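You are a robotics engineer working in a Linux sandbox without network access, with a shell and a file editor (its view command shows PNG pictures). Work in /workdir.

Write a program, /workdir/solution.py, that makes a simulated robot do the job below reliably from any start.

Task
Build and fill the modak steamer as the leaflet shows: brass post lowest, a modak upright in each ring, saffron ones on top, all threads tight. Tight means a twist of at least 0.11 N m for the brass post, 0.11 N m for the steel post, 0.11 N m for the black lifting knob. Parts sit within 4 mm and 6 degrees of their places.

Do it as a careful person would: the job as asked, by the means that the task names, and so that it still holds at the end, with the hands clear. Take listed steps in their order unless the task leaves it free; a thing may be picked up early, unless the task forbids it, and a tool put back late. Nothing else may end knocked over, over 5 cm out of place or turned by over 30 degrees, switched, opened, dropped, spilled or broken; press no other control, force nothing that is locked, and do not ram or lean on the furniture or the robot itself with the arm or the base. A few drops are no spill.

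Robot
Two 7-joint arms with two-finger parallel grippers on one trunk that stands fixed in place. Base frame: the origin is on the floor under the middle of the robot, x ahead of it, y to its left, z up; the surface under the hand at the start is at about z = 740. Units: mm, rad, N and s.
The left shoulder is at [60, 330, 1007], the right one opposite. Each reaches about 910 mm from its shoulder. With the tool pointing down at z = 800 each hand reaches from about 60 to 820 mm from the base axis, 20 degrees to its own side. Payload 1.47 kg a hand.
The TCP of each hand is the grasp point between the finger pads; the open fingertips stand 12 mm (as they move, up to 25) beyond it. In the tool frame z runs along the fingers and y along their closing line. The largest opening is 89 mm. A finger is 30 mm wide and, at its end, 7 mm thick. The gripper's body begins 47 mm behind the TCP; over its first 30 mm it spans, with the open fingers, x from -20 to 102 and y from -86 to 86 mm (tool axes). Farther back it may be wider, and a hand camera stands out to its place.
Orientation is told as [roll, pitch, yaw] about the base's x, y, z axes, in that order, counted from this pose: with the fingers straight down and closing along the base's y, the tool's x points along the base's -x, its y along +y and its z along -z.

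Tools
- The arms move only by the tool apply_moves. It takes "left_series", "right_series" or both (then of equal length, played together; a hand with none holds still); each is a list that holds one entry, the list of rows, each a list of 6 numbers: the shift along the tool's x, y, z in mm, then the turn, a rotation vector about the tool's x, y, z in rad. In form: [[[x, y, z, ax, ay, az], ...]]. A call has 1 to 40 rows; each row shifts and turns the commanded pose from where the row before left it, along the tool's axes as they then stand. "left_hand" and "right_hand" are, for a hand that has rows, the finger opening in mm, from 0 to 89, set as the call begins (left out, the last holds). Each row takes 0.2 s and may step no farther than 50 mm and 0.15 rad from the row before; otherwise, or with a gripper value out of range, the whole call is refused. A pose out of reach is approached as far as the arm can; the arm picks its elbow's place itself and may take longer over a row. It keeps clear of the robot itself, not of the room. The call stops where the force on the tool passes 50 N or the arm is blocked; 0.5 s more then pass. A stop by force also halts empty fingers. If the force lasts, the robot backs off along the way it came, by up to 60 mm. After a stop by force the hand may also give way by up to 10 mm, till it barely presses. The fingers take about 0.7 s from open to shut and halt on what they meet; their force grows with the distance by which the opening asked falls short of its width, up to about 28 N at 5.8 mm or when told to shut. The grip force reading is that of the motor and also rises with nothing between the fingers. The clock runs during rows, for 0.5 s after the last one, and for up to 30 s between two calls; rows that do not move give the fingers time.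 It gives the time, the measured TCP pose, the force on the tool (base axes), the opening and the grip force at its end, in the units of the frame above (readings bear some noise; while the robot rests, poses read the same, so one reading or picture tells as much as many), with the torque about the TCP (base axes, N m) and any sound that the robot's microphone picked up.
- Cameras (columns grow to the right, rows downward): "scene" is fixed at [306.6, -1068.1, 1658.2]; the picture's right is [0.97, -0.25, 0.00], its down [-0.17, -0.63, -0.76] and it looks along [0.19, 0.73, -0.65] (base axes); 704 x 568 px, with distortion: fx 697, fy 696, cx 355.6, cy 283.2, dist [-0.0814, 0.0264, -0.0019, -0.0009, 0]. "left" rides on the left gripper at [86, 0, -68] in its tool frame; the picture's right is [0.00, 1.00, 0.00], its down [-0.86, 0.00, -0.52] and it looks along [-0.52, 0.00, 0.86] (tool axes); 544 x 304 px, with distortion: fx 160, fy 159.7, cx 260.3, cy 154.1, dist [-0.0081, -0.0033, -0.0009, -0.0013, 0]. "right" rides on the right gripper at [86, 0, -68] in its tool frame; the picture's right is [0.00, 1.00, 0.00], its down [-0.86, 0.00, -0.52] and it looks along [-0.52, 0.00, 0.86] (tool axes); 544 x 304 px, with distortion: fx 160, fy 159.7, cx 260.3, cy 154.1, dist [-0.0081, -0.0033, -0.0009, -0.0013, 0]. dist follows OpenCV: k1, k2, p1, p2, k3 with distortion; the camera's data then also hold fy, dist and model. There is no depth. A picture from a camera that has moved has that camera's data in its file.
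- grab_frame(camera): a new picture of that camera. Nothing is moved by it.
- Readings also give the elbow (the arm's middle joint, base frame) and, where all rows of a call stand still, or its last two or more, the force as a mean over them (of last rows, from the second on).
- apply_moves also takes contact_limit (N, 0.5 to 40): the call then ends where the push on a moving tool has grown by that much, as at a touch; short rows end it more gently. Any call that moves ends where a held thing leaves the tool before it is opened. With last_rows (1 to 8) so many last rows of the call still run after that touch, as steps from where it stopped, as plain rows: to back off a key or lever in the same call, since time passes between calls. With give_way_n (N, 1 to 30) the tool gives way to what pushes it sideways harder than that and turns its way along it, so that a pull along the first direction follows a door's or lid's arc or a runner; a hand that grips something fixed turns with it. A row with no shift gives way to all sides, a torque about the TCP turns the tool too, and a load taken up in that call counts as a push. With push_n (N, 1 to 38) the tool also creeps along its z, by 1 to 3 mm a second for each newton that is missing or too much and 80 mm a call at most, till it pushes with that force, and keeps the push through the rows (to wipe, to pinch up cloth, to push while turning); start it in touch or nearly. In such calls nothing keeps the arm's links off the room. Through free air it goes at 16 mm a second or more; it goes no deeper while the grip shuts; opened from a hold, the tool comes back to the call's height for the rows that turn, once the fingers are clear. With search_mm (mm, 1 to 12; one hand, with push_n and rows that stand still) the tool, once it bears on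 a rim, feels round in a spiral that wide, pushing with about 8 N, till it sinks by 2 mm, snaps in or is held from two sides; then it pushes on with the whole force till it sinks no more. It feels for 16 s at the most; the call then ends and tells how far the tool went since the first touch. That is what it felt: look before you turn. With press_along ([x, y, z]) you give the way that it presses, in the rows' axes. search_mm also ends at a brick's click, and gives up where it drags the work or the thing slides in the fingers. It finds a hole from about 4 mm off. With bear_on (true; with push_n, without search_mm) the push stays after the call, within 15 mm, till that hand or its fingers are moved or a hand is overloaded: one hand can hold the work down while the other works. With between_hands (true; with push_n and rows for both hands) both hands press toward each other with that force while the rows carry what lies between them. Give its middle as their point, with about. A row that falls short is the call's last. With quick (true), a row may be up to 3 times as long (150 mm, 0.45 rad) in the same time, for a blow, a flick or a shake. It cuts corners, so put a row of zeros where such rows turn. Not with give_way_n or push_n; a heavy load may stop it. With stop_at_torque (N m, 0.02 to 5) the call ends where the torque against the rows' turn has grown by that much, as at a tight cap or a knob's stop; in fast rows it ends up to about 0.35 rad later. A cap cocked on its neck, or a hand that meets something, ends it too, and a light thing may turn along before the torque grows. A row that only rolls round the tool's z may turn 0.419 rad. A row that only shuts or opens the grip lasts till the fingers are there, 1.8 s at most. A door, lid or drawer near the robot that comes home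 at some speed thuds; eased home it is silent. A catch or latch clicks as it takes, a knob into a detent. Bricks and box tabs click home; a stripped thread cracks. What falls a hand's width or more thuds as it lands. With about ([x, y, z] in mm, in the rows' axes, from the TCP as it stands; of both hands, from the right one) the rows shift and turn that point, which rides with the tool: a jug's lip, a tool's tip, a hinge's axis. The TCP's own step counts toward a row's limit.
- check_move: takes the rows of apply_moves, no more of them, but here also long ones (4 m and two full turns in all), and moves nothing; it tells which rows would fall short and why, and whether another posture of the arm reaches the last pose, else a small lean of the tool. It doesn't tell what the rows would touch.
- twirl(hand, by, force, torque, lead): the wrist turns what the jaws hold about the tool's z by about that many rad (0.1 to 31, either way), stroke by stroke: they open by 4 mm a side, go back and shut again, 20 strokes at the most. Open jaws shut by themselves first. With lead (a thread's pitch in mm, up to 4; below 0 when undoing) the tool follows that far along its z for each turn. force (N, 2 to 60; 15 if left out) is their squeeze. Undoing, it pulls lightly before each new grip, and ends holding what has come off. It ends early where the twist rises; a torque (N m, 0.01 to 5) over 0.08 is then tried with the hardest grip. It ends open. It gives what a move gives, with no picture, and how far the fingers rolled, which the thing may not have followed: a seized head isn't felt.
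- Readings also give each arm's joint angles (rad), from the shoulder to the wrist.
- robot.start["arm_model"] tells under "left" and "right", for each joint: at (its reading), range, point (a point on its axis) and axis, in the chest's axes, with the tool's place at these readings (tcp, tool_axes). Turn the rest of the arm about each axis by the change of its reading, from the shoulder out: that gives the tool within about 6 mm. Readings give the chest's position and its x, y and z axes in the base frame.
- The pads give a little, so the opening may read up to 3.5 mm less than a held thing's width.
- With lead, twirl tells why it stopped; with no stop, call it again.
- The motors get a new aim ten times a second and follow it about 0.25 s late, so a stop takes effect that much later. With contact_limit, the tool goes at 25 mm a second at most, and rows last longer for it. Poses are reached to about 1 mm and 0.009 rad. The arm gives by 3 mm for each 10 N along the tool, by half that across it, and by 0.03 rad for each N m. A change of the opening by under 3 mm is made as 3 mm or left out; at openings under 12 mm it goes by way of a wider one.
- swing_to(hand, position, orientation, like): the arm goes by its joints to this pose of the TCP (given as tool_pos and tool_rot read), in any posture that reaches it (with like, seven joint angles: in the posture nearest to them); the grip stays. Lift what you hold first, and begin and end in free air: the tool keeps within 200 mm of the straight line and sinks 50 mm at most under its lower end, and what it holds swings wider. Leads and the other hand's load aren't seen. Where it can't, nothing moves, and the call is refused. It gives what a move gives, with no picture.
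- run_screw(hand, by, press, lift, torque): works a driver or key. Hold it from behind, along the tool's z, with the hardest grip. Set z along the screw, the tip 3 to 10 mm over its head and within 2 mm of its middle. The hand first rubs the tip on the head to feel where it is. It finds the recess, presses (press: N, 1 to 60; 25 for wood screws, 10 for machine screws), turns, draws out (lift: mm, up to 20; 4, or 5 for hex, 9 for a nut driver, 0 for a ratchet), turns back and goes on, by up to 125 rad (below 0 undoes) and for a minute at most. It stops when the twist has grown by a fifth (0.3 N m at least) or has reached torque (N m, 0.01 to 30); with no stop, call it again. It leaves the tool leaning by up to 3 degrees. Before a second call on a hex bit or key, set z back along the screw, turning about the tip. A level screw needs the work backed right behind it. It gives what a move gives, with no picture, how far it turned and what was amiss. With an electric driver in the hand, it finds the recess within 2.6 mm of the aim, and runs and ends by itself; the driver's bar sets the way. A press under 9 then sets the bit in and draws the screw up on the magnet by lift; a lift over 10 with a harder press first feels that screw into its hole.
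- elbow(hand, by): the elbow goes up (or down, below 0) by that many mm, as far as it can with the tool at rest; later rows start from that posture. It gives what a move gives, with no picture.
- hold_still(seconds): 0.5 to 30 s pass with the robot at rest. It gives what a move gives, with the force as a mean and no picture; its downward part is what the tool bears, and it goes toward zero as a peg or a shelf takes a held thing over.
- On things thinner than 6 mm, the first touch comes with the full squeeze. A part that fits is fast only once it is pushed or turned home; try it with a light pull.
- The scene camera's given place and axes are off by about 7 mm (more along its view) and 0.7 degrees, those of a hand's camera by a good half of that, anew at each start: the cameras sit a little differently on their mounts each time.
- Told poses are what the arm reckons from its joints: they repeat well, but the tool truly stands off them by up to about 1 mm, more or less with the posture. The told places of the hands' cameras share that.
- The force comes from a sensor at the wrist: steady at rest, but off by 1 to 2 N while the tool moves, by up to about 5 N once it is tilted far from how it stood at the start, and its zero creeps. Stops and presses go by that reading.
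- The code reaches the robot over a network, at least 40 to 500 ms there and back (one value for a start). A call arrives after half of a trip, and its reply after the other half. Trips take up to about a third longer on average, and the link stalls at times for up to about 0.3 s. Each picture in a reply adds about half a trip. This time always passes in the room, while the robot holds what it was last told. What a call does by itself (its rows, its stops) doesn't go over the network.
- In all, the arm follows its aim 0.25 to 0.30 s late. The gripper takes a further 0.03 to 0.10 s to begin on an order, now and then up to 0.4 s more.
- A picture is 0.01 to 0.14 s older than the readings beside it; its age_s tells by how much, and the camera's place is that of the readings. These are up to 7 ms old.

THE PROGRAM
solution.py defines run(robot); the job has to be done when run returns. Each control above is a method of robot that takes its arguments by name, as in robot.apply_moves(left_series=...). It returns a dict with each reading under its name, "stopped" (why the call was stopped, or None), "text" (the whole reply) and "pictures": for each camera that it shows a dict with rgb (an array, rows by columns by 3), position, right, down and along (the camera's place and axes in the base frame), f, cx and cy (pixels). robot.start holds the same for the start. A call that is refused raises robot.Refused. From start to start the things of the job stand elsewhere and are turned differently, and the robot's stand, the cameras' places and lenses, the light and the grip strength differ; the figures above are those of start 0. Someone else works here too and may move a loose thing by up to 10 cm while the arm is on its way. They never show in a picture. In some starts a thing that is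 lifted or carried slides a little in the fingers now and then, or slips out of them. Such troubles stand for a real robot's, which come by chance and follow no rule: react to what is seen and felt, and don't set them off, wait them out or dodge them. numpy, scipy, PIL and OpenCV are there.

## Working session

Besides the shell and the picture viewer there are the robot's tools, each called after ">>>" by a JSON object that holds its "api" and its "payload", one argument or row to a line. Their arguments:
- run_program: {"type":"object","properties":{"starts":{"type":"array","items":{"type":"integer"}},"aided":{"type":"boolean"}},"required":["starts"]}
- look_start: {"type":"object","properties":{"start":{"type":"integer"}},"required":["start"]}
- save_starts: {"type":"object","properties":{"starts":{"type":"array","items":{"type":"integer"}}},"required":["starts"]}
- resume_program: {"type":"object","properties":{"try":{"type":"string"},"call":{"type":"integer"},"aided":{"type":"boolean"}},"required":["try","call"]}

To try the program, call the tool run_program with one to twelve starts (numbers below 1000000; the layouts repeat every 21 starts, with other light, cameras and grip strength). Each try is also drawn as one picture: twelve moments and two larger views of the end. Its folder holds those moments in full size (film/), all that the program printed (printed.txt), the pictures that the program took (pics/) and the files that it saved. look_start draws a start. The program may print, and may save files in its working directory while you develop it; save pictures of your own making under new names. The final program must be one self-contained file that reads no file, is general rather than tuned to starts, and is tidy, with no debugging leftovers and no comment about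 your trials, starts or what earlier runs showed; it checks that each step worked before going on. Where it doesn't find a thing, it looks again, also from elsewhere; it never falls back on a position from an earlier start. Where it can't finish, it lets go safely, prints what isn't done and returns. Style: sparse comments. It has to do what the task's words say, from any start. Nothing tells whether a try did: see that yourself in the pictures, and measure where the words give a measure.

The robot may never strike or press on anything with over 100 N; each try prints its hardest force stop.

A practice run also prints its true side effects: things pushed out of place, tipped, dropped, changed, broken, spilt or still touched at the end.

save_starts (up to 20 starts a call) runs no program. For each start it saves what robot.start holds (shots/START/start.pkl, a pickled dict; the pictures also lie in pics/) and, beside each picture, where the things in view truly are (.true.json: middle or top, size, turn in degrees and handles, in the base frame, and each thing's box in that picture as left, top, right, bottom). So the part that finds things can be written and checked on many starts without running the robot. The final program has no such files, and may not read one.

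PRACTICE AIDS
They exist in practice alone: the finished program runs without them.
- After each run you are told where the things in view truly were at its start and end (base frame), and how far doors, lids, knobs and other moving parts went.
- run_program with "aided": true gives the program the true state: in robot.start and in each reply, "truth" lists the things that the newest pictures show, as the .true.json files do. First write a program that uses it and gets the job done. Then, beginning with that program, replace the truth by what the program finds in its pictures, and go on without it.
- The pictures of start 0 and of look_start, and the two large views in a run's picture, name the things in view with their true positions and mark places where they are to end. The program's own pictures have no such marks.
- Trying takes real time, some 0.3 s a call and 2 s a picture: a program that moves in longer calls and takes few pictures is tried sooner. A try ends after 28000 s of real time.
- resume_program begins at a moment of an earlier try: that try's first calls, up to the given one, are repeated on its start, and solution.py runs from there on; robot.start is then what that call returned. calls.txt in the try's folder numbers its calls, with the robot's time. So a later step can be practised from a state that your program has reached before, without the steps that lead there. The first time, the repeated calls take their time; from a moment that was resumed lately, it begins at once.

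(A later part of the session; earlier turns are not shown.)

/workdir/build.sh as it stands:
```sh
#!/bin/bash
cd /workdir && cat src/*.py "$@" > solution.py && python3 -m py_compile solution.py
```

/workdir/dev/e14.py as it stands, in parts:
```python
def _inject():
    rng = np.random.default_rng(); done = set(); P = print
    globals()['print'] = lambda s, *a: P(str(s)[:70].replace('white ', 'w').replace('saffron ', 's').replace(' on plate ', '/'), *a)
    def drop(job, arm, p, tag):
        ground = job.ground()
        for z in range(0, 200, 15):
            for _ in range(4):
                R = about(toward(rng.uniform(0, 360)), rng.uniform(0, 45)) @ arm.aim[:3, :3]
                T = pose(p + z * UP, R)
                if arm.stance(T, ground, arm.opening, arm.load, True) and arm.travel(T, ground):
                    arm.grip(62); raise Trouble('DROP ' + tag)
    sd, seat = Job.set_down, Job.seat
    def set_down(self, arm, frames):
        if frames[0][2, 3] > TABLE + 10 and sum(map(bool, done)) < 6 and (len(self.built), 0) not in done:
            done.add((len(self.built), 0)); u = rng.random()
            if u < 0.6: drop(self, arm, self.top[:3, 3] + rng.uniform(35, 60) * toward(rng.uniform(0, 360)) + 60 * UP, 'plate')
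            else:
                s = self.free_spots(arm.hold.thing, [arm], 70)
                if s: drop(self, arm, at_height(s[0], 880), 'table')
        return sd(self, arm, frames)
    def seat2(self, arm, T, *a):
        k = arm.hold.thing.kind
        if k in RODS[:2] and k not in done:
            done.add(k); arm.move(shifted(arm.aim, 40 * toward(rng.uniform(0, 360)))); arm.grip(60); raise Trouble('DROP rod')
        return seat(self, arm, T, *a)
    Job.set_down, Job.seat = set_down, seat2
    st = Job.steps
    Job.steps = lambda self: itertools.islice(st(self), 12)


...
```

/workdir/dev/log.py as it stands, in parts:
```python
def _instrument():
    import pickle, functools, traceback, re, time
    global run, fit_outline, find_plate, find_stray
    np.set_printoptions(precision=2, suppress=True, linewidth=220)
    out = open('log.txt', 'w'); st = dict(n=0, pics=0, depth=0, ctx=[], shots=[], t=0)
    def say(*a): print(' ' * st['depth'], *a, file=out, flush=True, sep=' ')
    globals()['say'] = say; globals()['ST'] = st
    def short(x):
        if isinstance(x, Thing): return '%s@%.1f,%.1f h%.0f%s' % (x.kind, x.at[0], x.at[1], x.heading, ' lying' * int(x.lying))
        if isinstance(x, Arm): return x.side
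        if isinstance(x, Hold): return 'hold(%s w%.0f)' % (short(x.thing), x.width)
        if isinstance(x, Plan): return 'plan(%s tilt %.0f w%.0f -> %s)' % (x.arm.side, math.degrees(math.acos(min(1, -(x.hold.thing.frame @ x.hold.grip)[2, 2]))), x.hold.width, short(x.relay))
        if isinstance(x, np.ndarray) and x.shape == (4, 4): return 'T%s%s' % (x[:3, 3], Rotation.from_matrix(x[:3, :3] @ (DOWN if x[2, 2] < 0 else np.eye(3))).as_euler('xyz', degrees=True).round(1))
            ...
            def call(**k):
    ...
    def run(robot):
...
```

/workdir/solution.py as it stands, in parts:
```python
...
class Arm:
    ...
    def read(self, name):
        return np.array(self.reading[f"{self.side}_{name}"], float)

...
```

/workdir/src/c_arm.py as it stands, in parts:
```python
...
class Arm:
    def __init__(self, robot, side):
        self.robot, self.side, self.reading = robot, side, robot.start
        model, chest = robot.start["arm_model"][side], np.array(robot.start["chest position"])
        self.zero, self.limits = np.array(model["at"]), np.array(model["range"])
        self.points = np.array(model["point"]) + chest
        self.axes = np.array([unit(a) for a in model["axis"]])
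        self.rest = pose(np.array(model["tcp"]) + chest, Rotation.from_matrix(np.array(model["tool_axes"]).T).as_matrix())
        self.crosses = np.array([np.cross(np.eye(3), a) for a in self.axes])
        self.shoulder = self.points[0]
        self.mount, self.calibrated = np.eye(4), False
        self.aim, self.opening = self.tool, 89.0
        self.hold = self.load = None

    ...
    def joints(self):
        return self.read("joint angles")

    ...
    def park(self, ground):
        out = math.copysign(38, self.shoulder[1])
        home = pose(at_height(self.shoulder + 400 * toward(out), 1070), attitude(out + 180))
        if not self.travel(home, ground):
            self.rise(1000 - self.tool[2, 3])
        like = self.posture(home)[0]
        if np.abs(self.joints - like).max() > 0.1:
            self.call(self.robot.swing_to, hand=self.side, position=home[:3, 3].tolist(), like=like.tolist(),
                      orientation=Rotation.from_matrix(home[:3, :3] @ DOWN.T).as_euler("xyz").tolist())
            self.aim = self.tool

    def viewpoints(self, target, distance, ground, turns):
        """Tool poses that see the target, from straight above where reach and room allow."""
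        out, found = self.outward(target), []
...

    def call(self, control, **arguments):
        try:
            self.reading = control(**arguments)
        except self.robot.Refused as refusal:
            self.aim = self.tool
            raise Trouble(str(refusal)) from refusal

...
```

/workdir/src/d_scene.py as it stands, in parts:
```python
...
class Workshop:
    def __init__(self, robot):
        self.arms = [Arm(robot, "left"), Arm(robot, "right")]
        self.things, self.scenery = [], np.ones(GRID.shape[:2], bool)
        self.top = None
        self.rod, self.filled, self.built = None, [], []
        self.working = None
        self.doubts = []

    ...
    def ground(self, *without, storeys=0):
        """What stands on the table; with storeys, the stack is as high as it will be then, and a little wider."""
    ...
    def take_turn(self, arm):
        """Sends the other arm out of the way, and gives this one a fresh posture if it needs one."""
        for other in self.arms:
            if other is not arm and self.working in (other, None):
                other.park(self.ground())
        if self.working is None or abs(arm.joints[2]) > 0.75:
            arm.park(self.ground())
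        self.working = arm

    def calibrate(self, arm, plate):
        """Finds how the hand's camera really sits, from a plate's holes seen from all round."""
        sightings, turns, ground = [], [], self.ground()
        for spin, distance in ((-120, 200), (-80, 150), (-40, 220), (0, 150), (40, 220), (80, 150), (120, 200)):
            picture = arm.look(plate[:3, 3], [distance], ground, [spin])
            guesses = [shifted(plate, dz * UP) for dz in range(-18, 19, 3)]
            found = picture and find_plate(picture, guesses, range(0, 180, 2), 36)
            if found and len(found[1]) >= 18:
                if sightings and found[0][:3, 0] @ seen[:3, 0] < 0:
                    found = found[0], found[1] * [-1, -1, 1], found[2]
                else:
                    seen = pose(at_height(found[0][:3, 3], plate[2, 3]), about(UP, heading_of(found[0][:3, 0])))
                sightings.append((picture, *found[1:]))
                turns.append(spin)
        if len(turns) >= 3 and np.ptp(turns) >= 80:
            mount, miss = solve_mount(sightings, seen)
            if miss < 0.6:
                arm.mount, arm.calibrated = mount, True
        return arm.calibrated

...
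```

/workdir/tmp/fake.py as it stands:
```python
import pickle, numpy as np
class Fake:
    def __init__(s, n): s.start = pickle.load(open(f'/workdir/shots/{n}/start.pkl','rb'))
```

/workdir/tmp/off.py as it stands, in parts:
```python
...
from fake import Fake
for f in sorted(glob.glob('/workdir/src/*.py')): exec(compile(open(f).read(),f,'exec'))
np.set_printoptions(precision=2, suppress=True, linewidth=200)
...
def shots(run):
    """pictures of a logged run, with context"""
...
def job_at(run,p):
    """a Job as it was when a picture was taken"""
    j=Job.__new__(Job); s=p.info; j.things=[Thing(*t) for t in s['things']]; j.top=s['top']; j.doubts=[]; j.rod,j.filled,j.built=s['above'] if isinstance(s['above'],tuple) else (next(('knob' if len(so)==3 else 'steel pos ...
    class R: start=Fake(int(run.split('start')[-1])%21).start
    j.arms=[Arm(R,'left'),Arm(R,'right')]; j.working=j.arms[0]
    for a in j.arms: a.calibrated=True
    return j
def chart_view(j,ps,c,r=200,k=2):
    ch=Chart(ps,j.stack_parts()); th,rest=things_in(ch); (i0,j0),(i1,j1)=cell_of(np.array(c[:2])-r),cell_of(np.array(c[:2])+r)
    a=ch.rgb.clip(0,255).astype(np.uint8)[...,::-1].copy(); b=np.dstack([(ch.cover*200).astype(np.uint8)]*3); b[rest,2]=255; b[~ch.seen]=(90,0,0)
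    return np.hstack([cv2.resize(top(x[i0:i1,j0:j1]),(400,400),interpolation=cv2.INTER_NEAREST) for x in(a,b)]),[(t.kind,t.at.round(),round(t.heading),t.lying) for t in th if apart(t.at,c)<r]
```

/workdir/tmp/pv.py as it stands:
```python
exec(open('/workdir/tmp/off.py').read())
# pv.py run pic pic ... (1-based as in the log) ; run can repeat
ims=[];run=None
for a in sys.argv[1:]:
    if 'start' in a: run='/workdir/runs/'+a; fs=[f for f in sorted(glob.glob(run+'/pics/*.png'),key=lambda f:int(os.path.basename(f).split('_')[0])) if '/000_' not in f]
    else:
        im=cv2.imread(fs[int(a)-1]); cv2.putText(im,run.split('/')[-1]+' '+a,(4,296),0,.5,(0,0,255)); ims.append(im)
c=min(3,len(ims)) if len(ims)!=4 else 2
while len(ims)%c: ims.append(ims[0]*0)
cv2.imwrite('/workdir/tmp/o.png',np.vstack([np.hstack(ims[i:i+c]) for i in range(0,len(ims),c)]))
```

>>> {"api": "run_program", "payload": {
  "starts": [3,5,8,9]
}}

```text
start 3: the program ran to its end; ended at 0 s after 0 calls; force stops 0; side effects: none; picture: runs/029_start3/film.png
truly, at the start (base frame, mm): steamer base middle [613.0, 64.0, 763.0], turned -91.0 degrees; steamer plate middle [543.0, 284.0, 747.0], turned -170.0 degrees; white modak middle [757.0, -132.0, 761.0], turned 105.0 degrees; white modak middle [670.0, -108.0, 761.0], turned 67.0 degrees; white modak middle [754.0, -212.0, 761.0], turned 113.0 degrees; white modak middle [532.0, -268.0, 761.0], turned 162.0 degrees; steamer plate middle [518.0, 514.0, 747.0], turned 94.0 degrees; white modak middle [667.0, -200.0, 761.0], turned 80.0 degrees; white modak middle [605.0, -363.0, 761.0], turned 164.0 degrees; white modak middle [472.0, -60.0, 761.0], turned 157.0 degrees; white modak middle [565.0, -84.0, 761.0], turned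 33.0 degrees; steamer plate middle [864.0, 339.0, 747.0], turned -12.0 degrees; saffron modak middle [475.0, 47.0, 761.0], turned 58.0 degrees; saffron modak middle [355.0, -166.0, 761.0], turned -148.0 degrees; saffron modak middle [496.0, -337.0, 761.0], turned 152.0 degrees; saffron modak middle [759.0, -321.0, 761.0], turned 106.0 degrees
truly, at the end (base frame, mm): steamer base middle [613.0, 64.0, 763.0], turned -91.0 degrees; steamer plate middle [543.0, 284.0, 747.0], turned -170.0 degrees; white modak middle [757.0, -132.0, 761.0], turned 105.0 degrees; white modak middle [670.0, -108.0, 761.0], turned 67.0 degrees; white modak middle [754.0, -212.0, 761.0], turned 113.0 degrees; white modak middle [532.0, -268.0, 761.0], turned 162.0 degrees; steamer plate middle [518.0, 514.0, 747.0], turned 94.0 degrees; white modak middle [667.0, -200.0, 761.0], turned 80.0 degrees; white modak middle [605.0, -363.0, 761.0], turned 164.0 degrees; white modak middle [472.0, -60.0, 761.0], turned 157.0 degrees; white modak middle [565.0, -84.0, 761.0], turned 33.0 degrees; steamer plate middle [864.0, 339.0, 747.0], turned -12.0 degrees; saffron modak middle [475.0, 47.0, 761.0], turned 58.0 degrees; saffron modak middle [355.0, -166.0, 761.0], turned -148.0 degrees; saffron modak middle [496.0, -337.0, 761.0], turned 152.0 degrees; saffron modak middle [759.0, -321.0, 761.0], turned 106.0 degrees
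~~~~~~^^^^^^^
  File "solution.py", line 1612, in attempt
    step()
 
calls 0 pics 0 t 0

start 5: the program ran to its end; ended at 0 s after 0 calls; force stops 0; side effects: none; picture: runs/029_start5/film.png
truly, at the start (base frame, mm): steamer base middle [620.0, -79.0, 763.0], turned -90.0 degrees; steamer plate middle [508.0, 121.0, 747.0], turned -106.0 degrees; white modak middle [533.0, -398.0, 761.0], turned -68.0 degrees; white modak middle [768.0, -375.0, 761.0], turned 165.0 degrees; white modak middle [441.0, -176.0, 761.0], turned -8.0 degrees; white modak middle [799.0, -152.0, 761.0], turned -46.0 degrees; steamer plate middle [720.0, 359.0, 747.0], turned -100.0 degrees; white modak middle [517.0, -288.0, 761.0], turned 74.0 degrees; white modak middle [583.0, -333.0, 761.0], turned -98.0 degrees; white modak middle [384.0, -250.0, 761.0], turned 32.0 degrees; white modak middle [651.0, -345.0, 761.0], turned -41.0 degrees; steamer plate middle [789.0, 159.0, 747.0], turned -55.0 degrees; saffron modak middle [771.0, -262.0, 761.0], turned 124.0 degrees; saffron modak middle [413.0, -31.0, 761.0], turned -98.0 degrees; saffron modak middle [486.0, -39.0, 761.0], turned -168.0 degrees; saffron modak middle [698.0, -467.0, 761.0], turned 54.0 degrees
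truly, at the end (base frame, mm): steamer base middle [620.0, -79.0, 763.0], turned -90.0 degrees; steamer plate middle [508.0, 121.0, 747.0], turned -106.0 degrees; white modak middle [533.0, -398.0, 761.0], turned -68.0 degrees; white modak middle [768.0, -375.0, 761.0], turned 165.0 degrees; white modak middle [441.0, -176.0, 761.0], turned -8.0 degrees; white modak middle [799.0, -152.0, 761.0], turned -46.0 degrees; steamer plate middle [720.0, 359.0, 747.0], turned -100.0 degrees; white modak middle [517.0, -288.0, 761.0], turned 74.0 degrees; white modak middle [583.0, -333.0, 761.0], turned -98.0 degrees; white modak middle [384.0, -250.0, 761.0], turned 32.0 degrees; white modak middle [651.0, -345.0, 761.0], turned -41.0 degrees; steamer plate middle [789.0, 159.0, 747.0], turned -55.0 degrees; saffron modak middle [771.0, -262.0, 761.0], turned 124.0 degrees; saffron modak middle [413.0, -31.0, 761.0], turned -98.0 degrees; saffron modak middle [486.0, -39.0, 761.0], turned -168.0 degrees; saffron modak middle [698.0, -467.0, 761.0], turned 54.0 degrees
~~~~~~^^^^^^^
  File "solution.py", line 1612, in attempt
    step()
 
calls 0 pics 0 t 0

start 8: the program ran to its end; ended at 0 s after 0 calls; force stops 0; side effects: none; picture: runs/029_start8/film.png
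truly, at the start (base frame, mm): steamer base middle [645.0, 51.0, 763.0], turned -95.0 degrees; steamer plate middle [575.0, 245.0, 747.0], turned -90.0 degrees; white modak middle [403.0, 46.0, 761.0], turned 65.0 degrees; white modak middle [607.0, -94.0, 761.0], turned 175.0 degrees; white modak middle [729.0, -163.0, 761.0], turned -145.0 degrees; white modak middle [630.0, -284.0, 761.0], turned 91.0 degrees; steamer plate middle [590.0, 445.0, 747.0], turned 150.0 degrees; white modak middle [411.0, -282.0, 761.0], turned -121.0 degrees; white modak middle [643.0, -178.0, 761.0], turned 47.0 degrees; white modak middle [824.0, -247.0, 761.0], turned -57.0 degrees; white modak middle [484.0, -22.0, 761.0], turned -42.0 degrees; steamer plate middle [884.0, 299.0, 747.0], turned -68.0 degrees; saffron modak middle [720.0, 254.0, 761.0], turned -30.0 degrees; saffron modak middle [433.0, -161.0, 761.0], turned -94.0 degrees; saffron modak middle [509.0, -232.0, 761.0], turned -86.0 degrees; saffron modak middle [738.0, -264.0, 761.0], turned 48.0 degrees
truly, at the end (base frame, mm): steamer base middle [645.0, 51.0, 763.0], turned -95.0 degrees; steamer plate middle [575.0, 245.0, 747.0], turned -90.0 degrees; white modak middle [403.0, 46.0, 761.0], turned 65.0 degrees; white modak middle [607.0, -94.0, 761.0], turned 175.0 degrees; white modak middle [729.0, -163.0, 761.0], turned -145.0 degrees; white modak middle [630.0, -284.0, 761.0], turned 91.0 degrees; steamer plate middle [590.0, 445.0, 747.0], turned 150.0 degrees; white modak middle [411.0, -282.0, 761.0], turned -121.0 degrees; white modak middle [643.0, -178.0, 761.0], turned 47.0 degrees; white modak middle [824.0, -247.0, 761.0], turned -57.0 degrees; white modak middle [484.0, -22.0, 761.0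], turned -42.0 degrees; steamer plate middle [884.0, 299.0, 747.0], turned -68.0 degrees; saffron modak middle [720.0, 254.0, 761.0], turned -30.0 degrees; saffron modak middle [433.0, -161.0, 761.0], turned -94.0 degrees; saffron modak middle [509.0, -232.0, 761.0], turned -86.0 degrees; saffron modak middle [738.0, -264.0, 761.0], turned 48.0 degrees
~~~~~~^^^^^^^
  File "solution.py", line 1612, in attempt
    step()
 
calls 0 pics 0 t 0

start 9: the program ran to its end; ended at 0 s after 0 calls; force stops 0; side effects: none; picture: runs/029_start9/film.png
truly, at the start (base frame, mm): steamer base middle [620.0, 250.0, 763.0], turned -90.0 degrees; steamer plate middle [371.0, 396.0, 747.0], turned 49.0 degrees; white modak middle [439.0, 240.0, 761.0], turned 105.0 degrees; white modak middle [604.0, -244.0, 761.0], turned -174.0 degrees; white modak middle [692.0, 56.0, 761.0], turned 85.0 degrees; white modak middle [364.0, 31.0, 761.0], turned -54.0 degrees; steamer plate middle [703.0, 697.0, 747.0], turned -12.0 degrees; white modak middle [751.0, 104.0, 761.0], turned -180.0 degrees; white modak middle [773.0, -89.0, 761.0], turned 36.0 degrees; white modak middle [438.0, -50.0, 761.0], turned -90.0 degrees; white modak middle [478.0, 117.0, 761.0], turned -57.0 degrees; steamer plate middle [700.0, 503.0, 747.0], turned -1.0 degrees; saffron modak middle [526.0, -28.0, 761.0], turned -162.0 degrees; saffron modak middle [677.0, 123.0, 761.0], turned 150.0 degrees; saffron modak middle [563.0, -148.0, 761.0], turned -64.0 degrees; saffron modak middle [775.0, -2.0, 761.0], turned 129.0 degrees
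truly, at the end (base frame, mm): steamer base middle [620.0, 250.0, 763.0], turned -90.0 degrees; steamer plate middle [371.0, 396.0, 747.0], turned 49.0 degrees; white modak middle [439.0, 240.0, 761.0], turned 105.0 degrees; white modak middle [604.0, -244.0, 761.0], turned -174.0 degrees; white modak middle [692.0, 56.0, 761.0], turned 85.0 degrees; white modak middle [364.0, 31.0, 761.0], turned -54.0 degrees; steamer plate middle [703.0, 697.0, 747.0], turned -12.0 degrees; white modak middle [751.0, 104.0, 761.0], turned -180.0 degrees; white modak middle [773.0, -89.0, 761.0], turned 36.0 degrees; white modak middle [438.0, -50.0, 761.0], turned -90.0 degrees; white modak middle [478.0, 117.0, 761.0], turned -57.0 degrees; steamer plate middle [700.0, 503.0, 747.0], turned -1.0 degrees; saffron modak middle [526.0, -28.0, 761.0], turned -162.0 degrees; saffron modak middle [677.0, 123.0, 761.0], turned 150.0 degrees; saffron modak middle [563.0, -148.0, 761.0], turned -64.0 degrees; saffron modak middle [775.0, -2.0, 761.0], turned 129.0 degrees
~~~~~~^^^^^^^
  File "solution.py", line 1612, in attempt
    step()
 
calls 0 pics 0 t 0
```

```bash
cd /workdir && python3 - <<'EOF'
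s=open('dev/e14.py').read()
s=s.replace("; P = print\n","\n")
s='\n'.join(l for l in s.split('\n') if "globals()['print']" not in l)
open('dev/e14.py','w').write(s)
s=open('dev/log.py').read()
s=s.replace("    out = open('log.txt', 'w');","""    import builtins
    def brief(*a, **k):
        if k or len(a) > 1: return builtins.print(*a, **k)
        s = re.sub(r'stopped in row \\d+ \\(.* hand\\): the held thing.*', 'SLIP', str(a[0])).replace('white ', 'w').replace('saffron ', 's').replace(' on plate ', '/')
        builtins.print(s[-700:] if 'line ' in s else s[:70])
    globals()['print'] = brief
    out = open('log.txt', 'w');""")
open('dev/log.py','w').write(s)
EOF
./build.sh dev/log.py dev/e14.py && cat > tmp/smoke.py <<'EOF'
import sys,os; sys.path.insert(0,'/workdir/tmp'); os.chdir('/tmp')
from fake import Fake
ns={'__name__':'solution'}; import types; m=types.ModuleType('solution'); sys.modules['solution']=m
exec(compile(open('/workdir/solution.py').read(),'solution.py','exec'),m.__dict__)
class R:
    start=Fake(0).start
    class Refused(Exception): pass
    def __getattr__(s,n):
        def f(**k): raise R.Refused('no '+n)
        return f
m.run(R())
EOF
python3 tmp/smoke.py | tail -4
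```

```text
    ^^^^^^^^
AttributeError: 'NoneType' object has no attribute 'rise'

calls 1 pics 0 t 0
```

```bash
cd /workdir && cat > tmp/ed.py <<'EOF'
def sub(f, old, new):
    s=open(f).read(); assert s.count(old)==1,(f,old,s.count(old)); open(f,'w').write(s.replace(old,new))
def span(f, a, b, new):
    s=open(f).read(); i=s.index(a); j=s.index(b,i) if b else len(s); open(f,'w').write(s[:i]+new+s[j:])
A,V,W,H,C,D,S,J=['/workdir/src/'+n+'.py' for n in 'a_geometry b_vision b_world b_xholds c_arm d_scene d_screw e_job'.split()]
EOF
python3 - <<'EOF'
exec(open('/workdir/tmp/ed.py').read())
sub(D,"        self.working = None\n","        self.working = self.arms[0]\n")
span(D,"        for other in self.arms:\n            if other is not arm and self.working","    def calibrate(",'''        for other in self.arms:
            if other is not arm and not other.parked:
                other.park(self.ground())
        self.working = arm
        if not arm.parked and (not arm.calibrated or abs(arm.joints[2]) > 0.75):
            arm.park(self.ground())

''')
sub(C,"self.mount, self.calibrated = np.eye(4), False","self.mount, self.calibrated, self.parked = np.eye(4), False, False")
sub(C,"            self.aim = self.tool\n\n    def viewpoints","            self.aim = self.tool\n        self.parked = True\n\n    def viewpoints")
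sub(C,"    def call(self, control, **arguments):\n","    def call(self, control, **arguments):\n        self.parked = False\n")
EOF
./build.sh dev/log.py dev/e14.py; python3 tmp/smoke.py | tail -3; OMP_NUM_THREADS=1 python3 tmp/mock.py 200 12
```

```text
look over the left side: no apply_moves
not done: look over the left side; plate 1; look over the right side; 
calls 17 pics 0 t 0
12 212 | Lpl0|||Rbr_e29 Rbr_42 Rbr0|R0|R0|R0|R0|| Lpl0|Rst_42 Rst0|R8|R0|R0|R8|| Lpl0|Rkn_0 Rkn_36 Rkn0|R8|R0|R0|R0 | calls 356 pics 82 rows 3070 24s
```

>>> {"api": "run_program", "payload": {
  "starts": [3,5,8,9]
}}

```text
start 3: the program ran to its end; ended at 2016 s after 1074 calls; force stops 0; side effects: none; picture: runs/030_start3/film.png
truly, at the start (base frame, mm): steamer base middle [613.0, 64.0, 763.0], turned -91.0 degrees; steamer plate middle [543.0, 284.0, 747.0], turned -170.0 degrees; white modak middle [757.0, -132.0, 761.0], turned 105.0 degrees; white modak middle [670.0, -108.0, 761.0], turned 67.0 degrees; white modak middle [754.0, -212.0, 761.0], turned 113.0 degrees; white modak middle [532.0, -268.0, 761.0], turned 162.0 degrees; steamer plate middle [518.0, 514.0, 747.0], turned 94.0 degrees; white modak middle [667.0, -200.0, 761.0], turned 80.0 degrees; white modak middle [605.0, -363.0, 761.0], turned 164.0 degrees; white modak middle [472.0, -60.0, 761.0], turned 157.0 degrees; white modak middle [565.0, -84.0, 761.0], turned 33.0 degrees; steamer plate middle [864.0, 339.0, 747.0], turned -12.0 degrees; saffron modak middle [475.0, 47.0, 761.0], turned 58.0 degrees; saffron modak middle [355.0, -166.0, 761.0], turned -148.0 degrees; saffron modak middle [496.0, -337.0, 761.0], turned 152.0 degrees; saffron modak middle [759.0, -321.0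, 761.0], turned 106.0 degrees
truly, at the end (base frame, mm): steamer base middle [613.0, 54.0, 763.0], turned -94.0 degrees; steamer plate middle [613.0, 54.0, 779.0], turned 177.0 degrees; white modak middle [757.0, -132.0, 761.0], turned 105.0 degrees; white modak middle [662.0, 52.0, 796.0], turned -121.0 degrees; white modak middle [754.0, -212.0, 761.0], turned 113.0 degrees; white modak middle [616.0, 101.0, 796.0], turned -136.0 degrees; steamer plate middle [612.0, 56.0, 846.0], turned 0.0 degrees; white modak middle [667.0, -200.0, 761.0], turned 80.0 degrees; white modak middle [605.0, -363.0, 761.0], turned 164.0 degrees; white modak middle [610.0, 5.0, 796.0], turned 105.0 degrees; white modak middle [562.0, 56.0, 796.0], turned -19.0 degrees; steamer plate middle [864.0, 339.0, 747.0], turned -12.0 degrees; saffron modak middle [475.0, 47.0, 761.0], turned 58.0 degrees; saffron modak middle [355.0, -166.0, 761.0], turned -148.0 degrees; saffron modak middle [496.0, -337.0, 761.0], turned 152.0 degrees; saffron modak middle [759.0, -321.0, 761.0], turned 106.0 degrees
brass post: DROP rod
brass post: lost sight of the brass post
brass post: missed the brass post
brass post: missed the brass post
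wmodak 1/1: DROP table
wmodak 2/1: DROP plate
wmodak 3/1: DROP table
wmodak 4/1: DROP table
steel post: DROP plate
steel post: lost sight of the steel post
steel post: missed the steel post
steel post: cannot make out the top plate
steel post: missed the steel post
steel post: missed the steel post
steel post: missed the steel post
steel post: cannot make out the top plate
not done: steel post
calls 1074 pics 346 t 2016.2

start 5: the program ran to its end; ended at 942 s after 453 calls; force stops 0; side effects: none; picture: runs/030_start5/film.png
truly, at the start (base frame, mm): steamer base middle [620.0, -79.0, 763.0], turned -90.0 degrees; steamer plate middle [508.0, 121.0, 747.0], turned -106.0 degrees; white modak middle [533.0, -398.0, 761.0], turned -68.0 degrees; white modak middle [768.0, -375.0, 761.0], turned 165.0 degrees; white modak middle [441.0, -176.0, 761.0], turned -8.0 degrees; white modak middle [799.0, -152.0, 761.0], turned -46.0 degrees; steamer plate middle [720.0, 359.0, 747.0], turned -100.0 degrees; white modak middle [517.0, -288.0, 761.0], turned 74.0 degrees; white modak middle [583.0, -333.0, 761.0], turned -98.0 degrees; white modak middle [384.0, -250.0, 761.0], turned 32.0 degrees; white modak middle [651.0, -345.0, 761.0], turned -41.0 degrees; steamer plate middle [789.0, 159.0, 747.0], turned -55.0 degrees; saffron modak middle [771.0, -262.0, 761.0], turned 124.0 degrees; saffron modak middle [413.0, -31.0, 761.0], turned -98.0 degrees; saffron modak middle [486.0, -39.0, 761.0], turned -168.0 degrees; saffron modak middle [698.0, -467.0, 761.0], turned 54.0 degrees
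truly, at the end (base frame, mm): steamer base middle [607.0, -27.0, 763.0], turned -88.0 degrees; steamer plate middle [607.0, -28.0, 779.0], turned 3.0 degrees; white modak middle [533.0, -398.0, 761.0], turned -68.0 degrees; white modak middle [768.0, -375.0, 761.0], turned 165.0 degrees; white modak middle [635.0, 26.0, 790.0], turned 77.0 degrees; white modak middle [799.0, -152.0, 761.0], turned -46.0 degrees; steamer plate middle [720.0, 359.0, 747.0], turned -100.0 degrees; white modak middle [609.0, -77.0, 796.0], turned 162.0 degrees; white modak middle [583.0, -333.0, 761.0], turned -98.0 degrees; white modak middle [660.0, -28.0, 796.0], turned 77.0 degrees; white modak middle [651.0, -345.0, 761.0], turned -41.0 degrees; steamer plate middle [789.0, 159.0, 747.0], turned -55.0 degrees; saffron modak middle [771.0, -262.0, 761.0], turned 124.0 degrees; saffron modak middle [413.0, -31.0, 761.0], turned -98.0 degrees; saffron modak middle [486.0, -39.0, 761.0], turned -168.0 degrees; saffron modak middle [698.0, -467.0, 761.0], turned 54.0 degrees
brass post: DROP rod
brass post: lost sight of the brass post
brass post: DROP table
wmodak 1/1: DROP table
wmodak 2/1: DROP plate
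wmodak 3/1: cannot reach the place for the wmodak
wmodak 3/1: cannot reach the place for the wmodak
wmodak 3/1: cannot reach the place for the wmodak
wmodak 3/1: cannot reach the place for the wmodak
wmodak 3/1: cannot reach the place for the wmodak
wmodak 3/1: cannot reach the place for the wmodak
wmodak 3/1: cannot reach the place for the wmodak
wmodak 3/1: cannot reach the place for the wmodak
not done: wmodak 3/1; wmodak 4/1; make way for storey 2; plate 2; stee
calls 453 pics 125 t 942.2

start 8: the program ran to its end; ended at 1096 s after 526 calls; force stops 0; side effects: none; picture: runs/030_start8/film.png
truly, at the start (base frame, mm): steamer base middle [645.0, 51.0, 763.0], turned -95.0 degrees; steamer plate middle [575.0, 245.0, 747.0], turned -90.0 degrees; white modak middle [403.0, 46.0, 761.0], turned 65.0 degrees; white modak middle [607.0, -94.0, 761.0], turned 175.0 degrees; white modak middle [729.0, -163.0, 761.0], turned -145.0 degrees; white modak middle [630.0, -284.0, 761.0], turned 91.0 degrees; steamer plate middle [590.0, 445.0, 747.0], turned 150.0 degrees; white modak middle [411.0, -282.0, 761.0], turned -121.0 degrees; white modak middle [643.0, -178.0, 761.0], turned 47.0 degrees; white modak middle [824.0, -247.0, 761.0], turned -57.0 degrees; white modak middle [484.0, -22.0, 761.0], turned -42.0 degrees; steamer plate middle [884.0, 299.0, 747.0], turned -68.0 degrees; saffron modak middle [720.0, 254.0, 761.0], turned -30.0 degrees; saffron modak middle [433.0, -161.0, 761.0], turned -94.0 degrees; saffron modak middle [509.0, -232.0, 761.0], turned -86.0 degrees; saffron modak middle [738.0, -264.0, 761.0], turned 48.0 degrees
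truly, at the end (base frame, mm): steamer base middle [644.0, 51.0, 763.0], turned -95.0 degrees; steamer plate middle [647.0, 51.0, 784.0], turned 0.0 degrees; white modak middle [403.0, 46.0, 761.0], turned 65.0 degrees; white modak middle [607.0, -94.0, 761.0], turned 175.0 degrees; white modak middle [729.0, -163.0, 761.0], turned -145.0 degrees; white modak middle [630.0, -284.0, 761.0], turned 91.0 degrees; steamer plate middle [590.0, 445.0, 747.0], turned 150.0 degrees; white modak middle [411.0, -282.0, 761.0], turned -121.0 degrees; white modak middle [643.0, -178.0, 761.0], turned 47.0 degrees; white modak middle [824.0, -247.0, 761.0], turned -57.0 degrees; white modak middle [484.0, -22.0, 761.0], turned -42.0 degrees; steamer plate middle [884.0, 299.0, 747.0], turned -68.0 degrees; saffron modak middle [720.0, 254.0, 761.0], turned -30.0 degrees; saffron modak middle [433.0, -161.0, 761.0], turned -94.0 degrees; saffron modak middle [509.0, -232.0, 761.0], turned -86.0 degrees; saffron modak middle [738.0, -264.0, 761.0], turned 48.0 degrees
brass post: DROP rod
brass post: lost sight of the brass post
brass post: missed the brass post
brass post: missed the brass post
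brass post: missed the brass post
brass post: missed the brass post
brass post: missed the brass post
brass post: missed the brass post
not done: brass post; wmodak 1/1; wmodak 2/1; wmodak 3/1; wmodak 4/1; 
calls 526 pics 188 t 1096.2

start 9: the program ran to its end; ended at 967 s after 461 calls; force stops 0; side effects: none; picture: runs/030_start9/film.png
truly, at the start (base frame, mm): steamer base middle [620.0, 250.0, 763.0], turned -90.0 degrees; steamer plate middle [371.0, 396.0, 747.0], turned 49.0 degrees; white modak middle [439.0, 240.0, 761.0], turned 105.0 degrees; white modak middle [604.0, -244.0, 761.0], turned -174.0 degrees; white modak middle [692.0, 56.0, 761.0], turned 85.0 degrees; white modak middle [364.0, 31.0, 761.0], turned -54.0 degrees; steamer plate middle [703.0, 697.0, 747.0], turned -12.0 degrees; white modak middle [751.0, 104.0, 761.0], turned -180.0 degrees; white modak middle [773.0, -89.0, 761.0], turned 36.0 degrees; white modak middle [438.0, -50.0, 761.0], turned -90.0 degrees; white modak middle [478.0, 117.0, 761.0], turned -57.0 degrees; steamer plate middle [700.0, 503.0, 747.0], turned -1.0 degrees; saffron modak middle [526.0, -28.0, 761.0], turned -162.0 degrees; saffron modak middle [677.0, 123.0, 761.0], turned 150.0 degrees; saffron modak middle [563.0, -148.0, 761.0], turned -64.0 degrees; saffron modak middle [775.0, -2.0, 761.0], turned 129.0 degrees
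truly, at the end (base frame, mm): steamer base middle [622.0, 248.0, 763.0], turned -89.0 degrees; steamer plate middle [623.0, 248.0, 779.0], turned -3.0 degrees; white modak middle [656.0, 292.0, 794.0], turned -8.0 degrees; white modak middle [604.0, -244.0, 761.0], turned -174.0 degrees; white modak middle [692.0, 56.0, 761.0], turned 85.0 degrees; white modak middle [671.0, 241.0, 796.0], turned -10.0 degrees; steamer plate middle [703.0, 697.0, 747.0], turned -12.0 degrees; white modak middle [751.0, 104.0, 761.0], turned -180.0 degrees; white modak middle [773.0, -89.0, 761.0], turned 36.0 degrees; white modak middle [438.0, -50.0, 761.0], turned -90.0 degrees; white modak middle [478.0, 117.0, 761.0], turned -57.0 degrees; steamer plate middle [700.0, 503.0, 747.0], turned -1.0 degrees; saffron modak middle [526.0, -28.0, 761.0], turned -162.0 degrees; saffron modak middle [677.0, 123.0, 761.0], turned 150.0 degrees; saffron modak middle [563.0, -148.0, 761.0], turned -64.0 degrees; saffron modak middle [775.0, -2.0, 761.0], turned 129.0 degrees
moving the knob clear of the stack: DROP plate
moving the knob clear of the stack: lost sight of the knob
brass post: DROP rod
brass post: lost sight of the brass post
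wmodak 1/1: DROP table
wmodak 2/1: DROP plate
wmodak 2/1: cannot reach the place for the wmodak
wmodak 2/1: cannot reach the place for the wmodak
wmodak 2/1: cannot reach the place for the wmodak
wmodak 2/1: cannot reach the place for the wmodak
wmodak 2/1: cannot reach the place for the wmodak
wmodak 2/1: cannot reach the place for the wmodak
wmodak 2/1: cannot reach the place for the wmodak
not done: wmodak 2/1; wmodak 3/1; wmodak 4/1; make way for storey 2; p
calls 461 pics 125 t 966.9
```

```bash
cd /workdir && for s in 3 5 8 9; do echo "== $s"; awk '/ pic /{p=$3} /stray|!!|> pick|< ring_offset|> find_fallen/{sub(/^ */,""); if($0!=l) print "p" p, $0; l=$0}' runs/030_start$s/log.txt | sed -n '/DROP/,$p' | sed 's/white modak/wm/g; s/ post//g; s/hold(//; s/> //' | grep -v "ring_offset" | cut -c1-62 | head -$([ $s = 3 ] && echo 52 || echo 22) | paste - - ; done
```

```text
== 3
p41 !! DROP rod	p44 !! lost sight of the brass
p44 find_fallen brass	p61 pick right brass@629.9,-84.7 h0 w22)
p62 !! missed the brass	p62 find_fallen brass
p82 pick right brass@629.3,-78.1 h0 w22)	p83 !! missed the brass
p83 find_fallen brass	p103 pick right brass@631.1,-88.4 h102 lying w22)
p106 pick right brass@351.4,-37.6 h0 w22)	p109 pick right wm@697.3,-54.3 h0 w38)
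p111 !! DROP table	p111 find_fallen wm
p128 pick left wm@521.6,229.5 h37 lying w38)	p131 pick left wm@522.6,228.6 h0 w38)
p135 pick right wm@531.3,-269.4 h0 w38)	p137 !! DROP plate
p137 find_fallen wm	p156 stray wm@628.7,110.0 h0 0.63
p156 pick left wm@624.0,110.5 h0 w38)	p160 pick left wm@564.2,-84.5 h0 w38)
p162 !! DROP table	p162 find_fallen wm
p179 pick left wm@470.6,-59.9 h0 w38)	p183 pick left wm@287.9,30.3 h128 lying w38)
p185 !! DROP table	p185 find_fallen wm
p202 pick left wm@300.6,-86.2 h245 lying w38)	p205 pick left wm@303.1,-69.1 h0 w38)
p209 pick left plate@517.8,513.2 h94 w3)	p215 pick right steel@841.6,-146.5 h59 lying w22)
p217 !! DROP plate	p220 !! lost sight of the steel
p220 find_fallen steel	p240 stray steel@609.9,22.8 h0 0.43
p240 pick left steel@609.9,22.8 h0 w22)	p241 !! missed the steel
p241 find_fallen steel	p259 !! cannot make out the top plate
p259 find_fallen steel	p279 stray steel@608.4,22.5 h6 0.45
p281 pick left steel@608.4,22.5 h6 w22)	p282 !! missed the steel
p282 find_fallen steel	p302 stray steel@613.3,20.0 h6 0.43
p304 pick left steel@613.3,20.0 h6 w22)	p305 !! missed the steel
p305 find_fallen steel	p325 stray steel@607.5,16.7 h0 0.40
p327 pick left steel@607.5,16.7 h0 w22)	p328 !! missed the steel
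== 5
p42 !! DROP rod	p45 !! lost sight of the brass
p45 find_fallen brass	p62 pick left brass@695.1,67.3 h312 lying w22)
p64 !! DROP table	p65 !! found no clear way
p70 pick right brass@574.0,190.9 h161 lying w22)	p73 pick right brass@510.2,137.6 h0 w22)
p76 pick right wm@382.7,-248.0 h0 w38)	p78 !! DROP table
p78 find_fallen wm	p95 pick right wm@418.3,-476.7 h0 w38)
p99 pick right wm@440.6,-174.5 h0 w38)	p101 !! DROP plate
p101 find_fallen wm	p121 stray wm@636.2,22.6 h120 lying 0.75
p122 pick right wm@516.1,-287.8 h0 w38)	p125 !! cannot reach the place for the wm
== 8
p44 !! DROP rod	p47 !! lost sight of the brass
p47 find_fallen brass	p67 stray brass@642.6,88.1 h0 0.48
p67 pick left brass@642.6,88.1 h0 w22)	p68 !! missed the brass
p68 find_fallen brass	p88 stray brass@643.0,87.3 h0 0.48
p91 pick left brass@643.0,87.3 h0 w22)	p92 !! missed the brass
p92 find_fallen brass	p112 stray brass@642.4,87.1 h0 0.46
p115 pick left brass@642.4,87.1 h0 w22)	p116 !! missed the brass
p116 find_fallen brass	p136 stray brass@642.9,87.2 h6 0.47
p139 pick left brass@642.9,87.2 h6 w22)	p140 !! missed the brass
p140 find_fallen brass	p160 stray brass@642.8,87.2 h6 0.48
p163 pick left brass@642.8,87.2 h6 w22)	p164 !! missed the brass
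== 9
p39 !! DROP plate	p42 !! lost sight of the knob
p44 pick left brass@677.4,-78.0 h-149 lying w22)	p47 pick left brass@445.2,-176.3 h0 w22)
p49 !! DROP rod	p52 !! lost sight of the brass
p52 find_fallen brass	p70 pick left brass@465.0,284.8 h257 lying w22)
p73 pick left brass@467.0,362.0 h0 w22)	p77 pick left wm@437.6,241.2 h0 w38)
p79 !! DROP table	p79 find_fallen wm
p96 pick left wm@364.5,31.9 h0 w38)	p100 pick left wm@528.8,383.9 h21 lying w38)
p103 pick left wm@523.3,394.1 h0 w38)	p105 !! DROP plate
p105 find_fallen wm	p125 stray wm@656.1,288.4 h204 lying 0.66
p125 !! cannot reach the place for the wm	
```

```bash
cd /workdir && python3 tmp/pv.py 030_start3 61 102 239 030_start8 66 030_start5 120 030_start9 124
```

```text
(no output)
```

View /workdir/tmp/o.png

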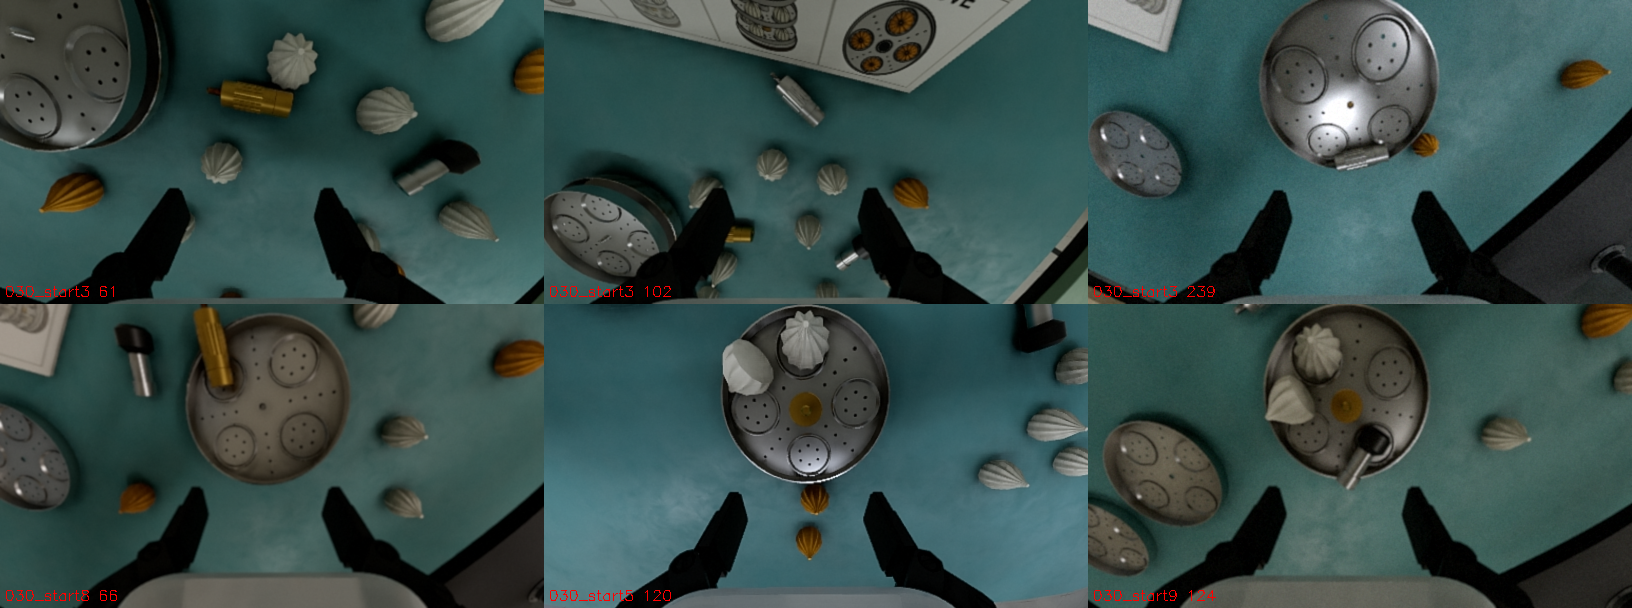

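```bash
cd /workdir && cat > tmp/v12.py <<'EOF'
exec(open('/workdir/tmp/off.py').read())
run='/workdir/runs/030_start3'; P=shots(run); ims=[]
for k in (61,82):
    p=P[k-1]; j=job_at(run,p); im,th=chart_view(j,[p],(630,-85),100); ims.append(im); print(th)
cv2.imwrite('tmp/o.png',cv2.resize(np.hstack(ims),None,fx=.7,fy=.7))
EOF
python3 tmp/v12.py; grep -A3 "pic 61$" runs/030_start3/log.txt | cut -c1-100
```

```text
[('white modak', array([ 667., -110.]), 0, False), ('white modak', array([563., -85.]), 0, False), ('saffron modak', array([ 635., -106.]), 0, False), ('brass post', array([628., -76.]), 101, np.False_)]
[('white modak', array([564., -85.]), 0, False), ('white modak', array([ 667., -110.]), 0, False), ('saffron modak', array([ 636., -105.]), 0, False), ('brass post', array([628., -75.]), 97, np.False_)]
    #172 pic 61
    fit brass post@629.9,-84.7 h0 0.212
   < inspect brass post@629.9,-84.7 h0
   > plan brass post@629.9,-84.7 h0 .
```

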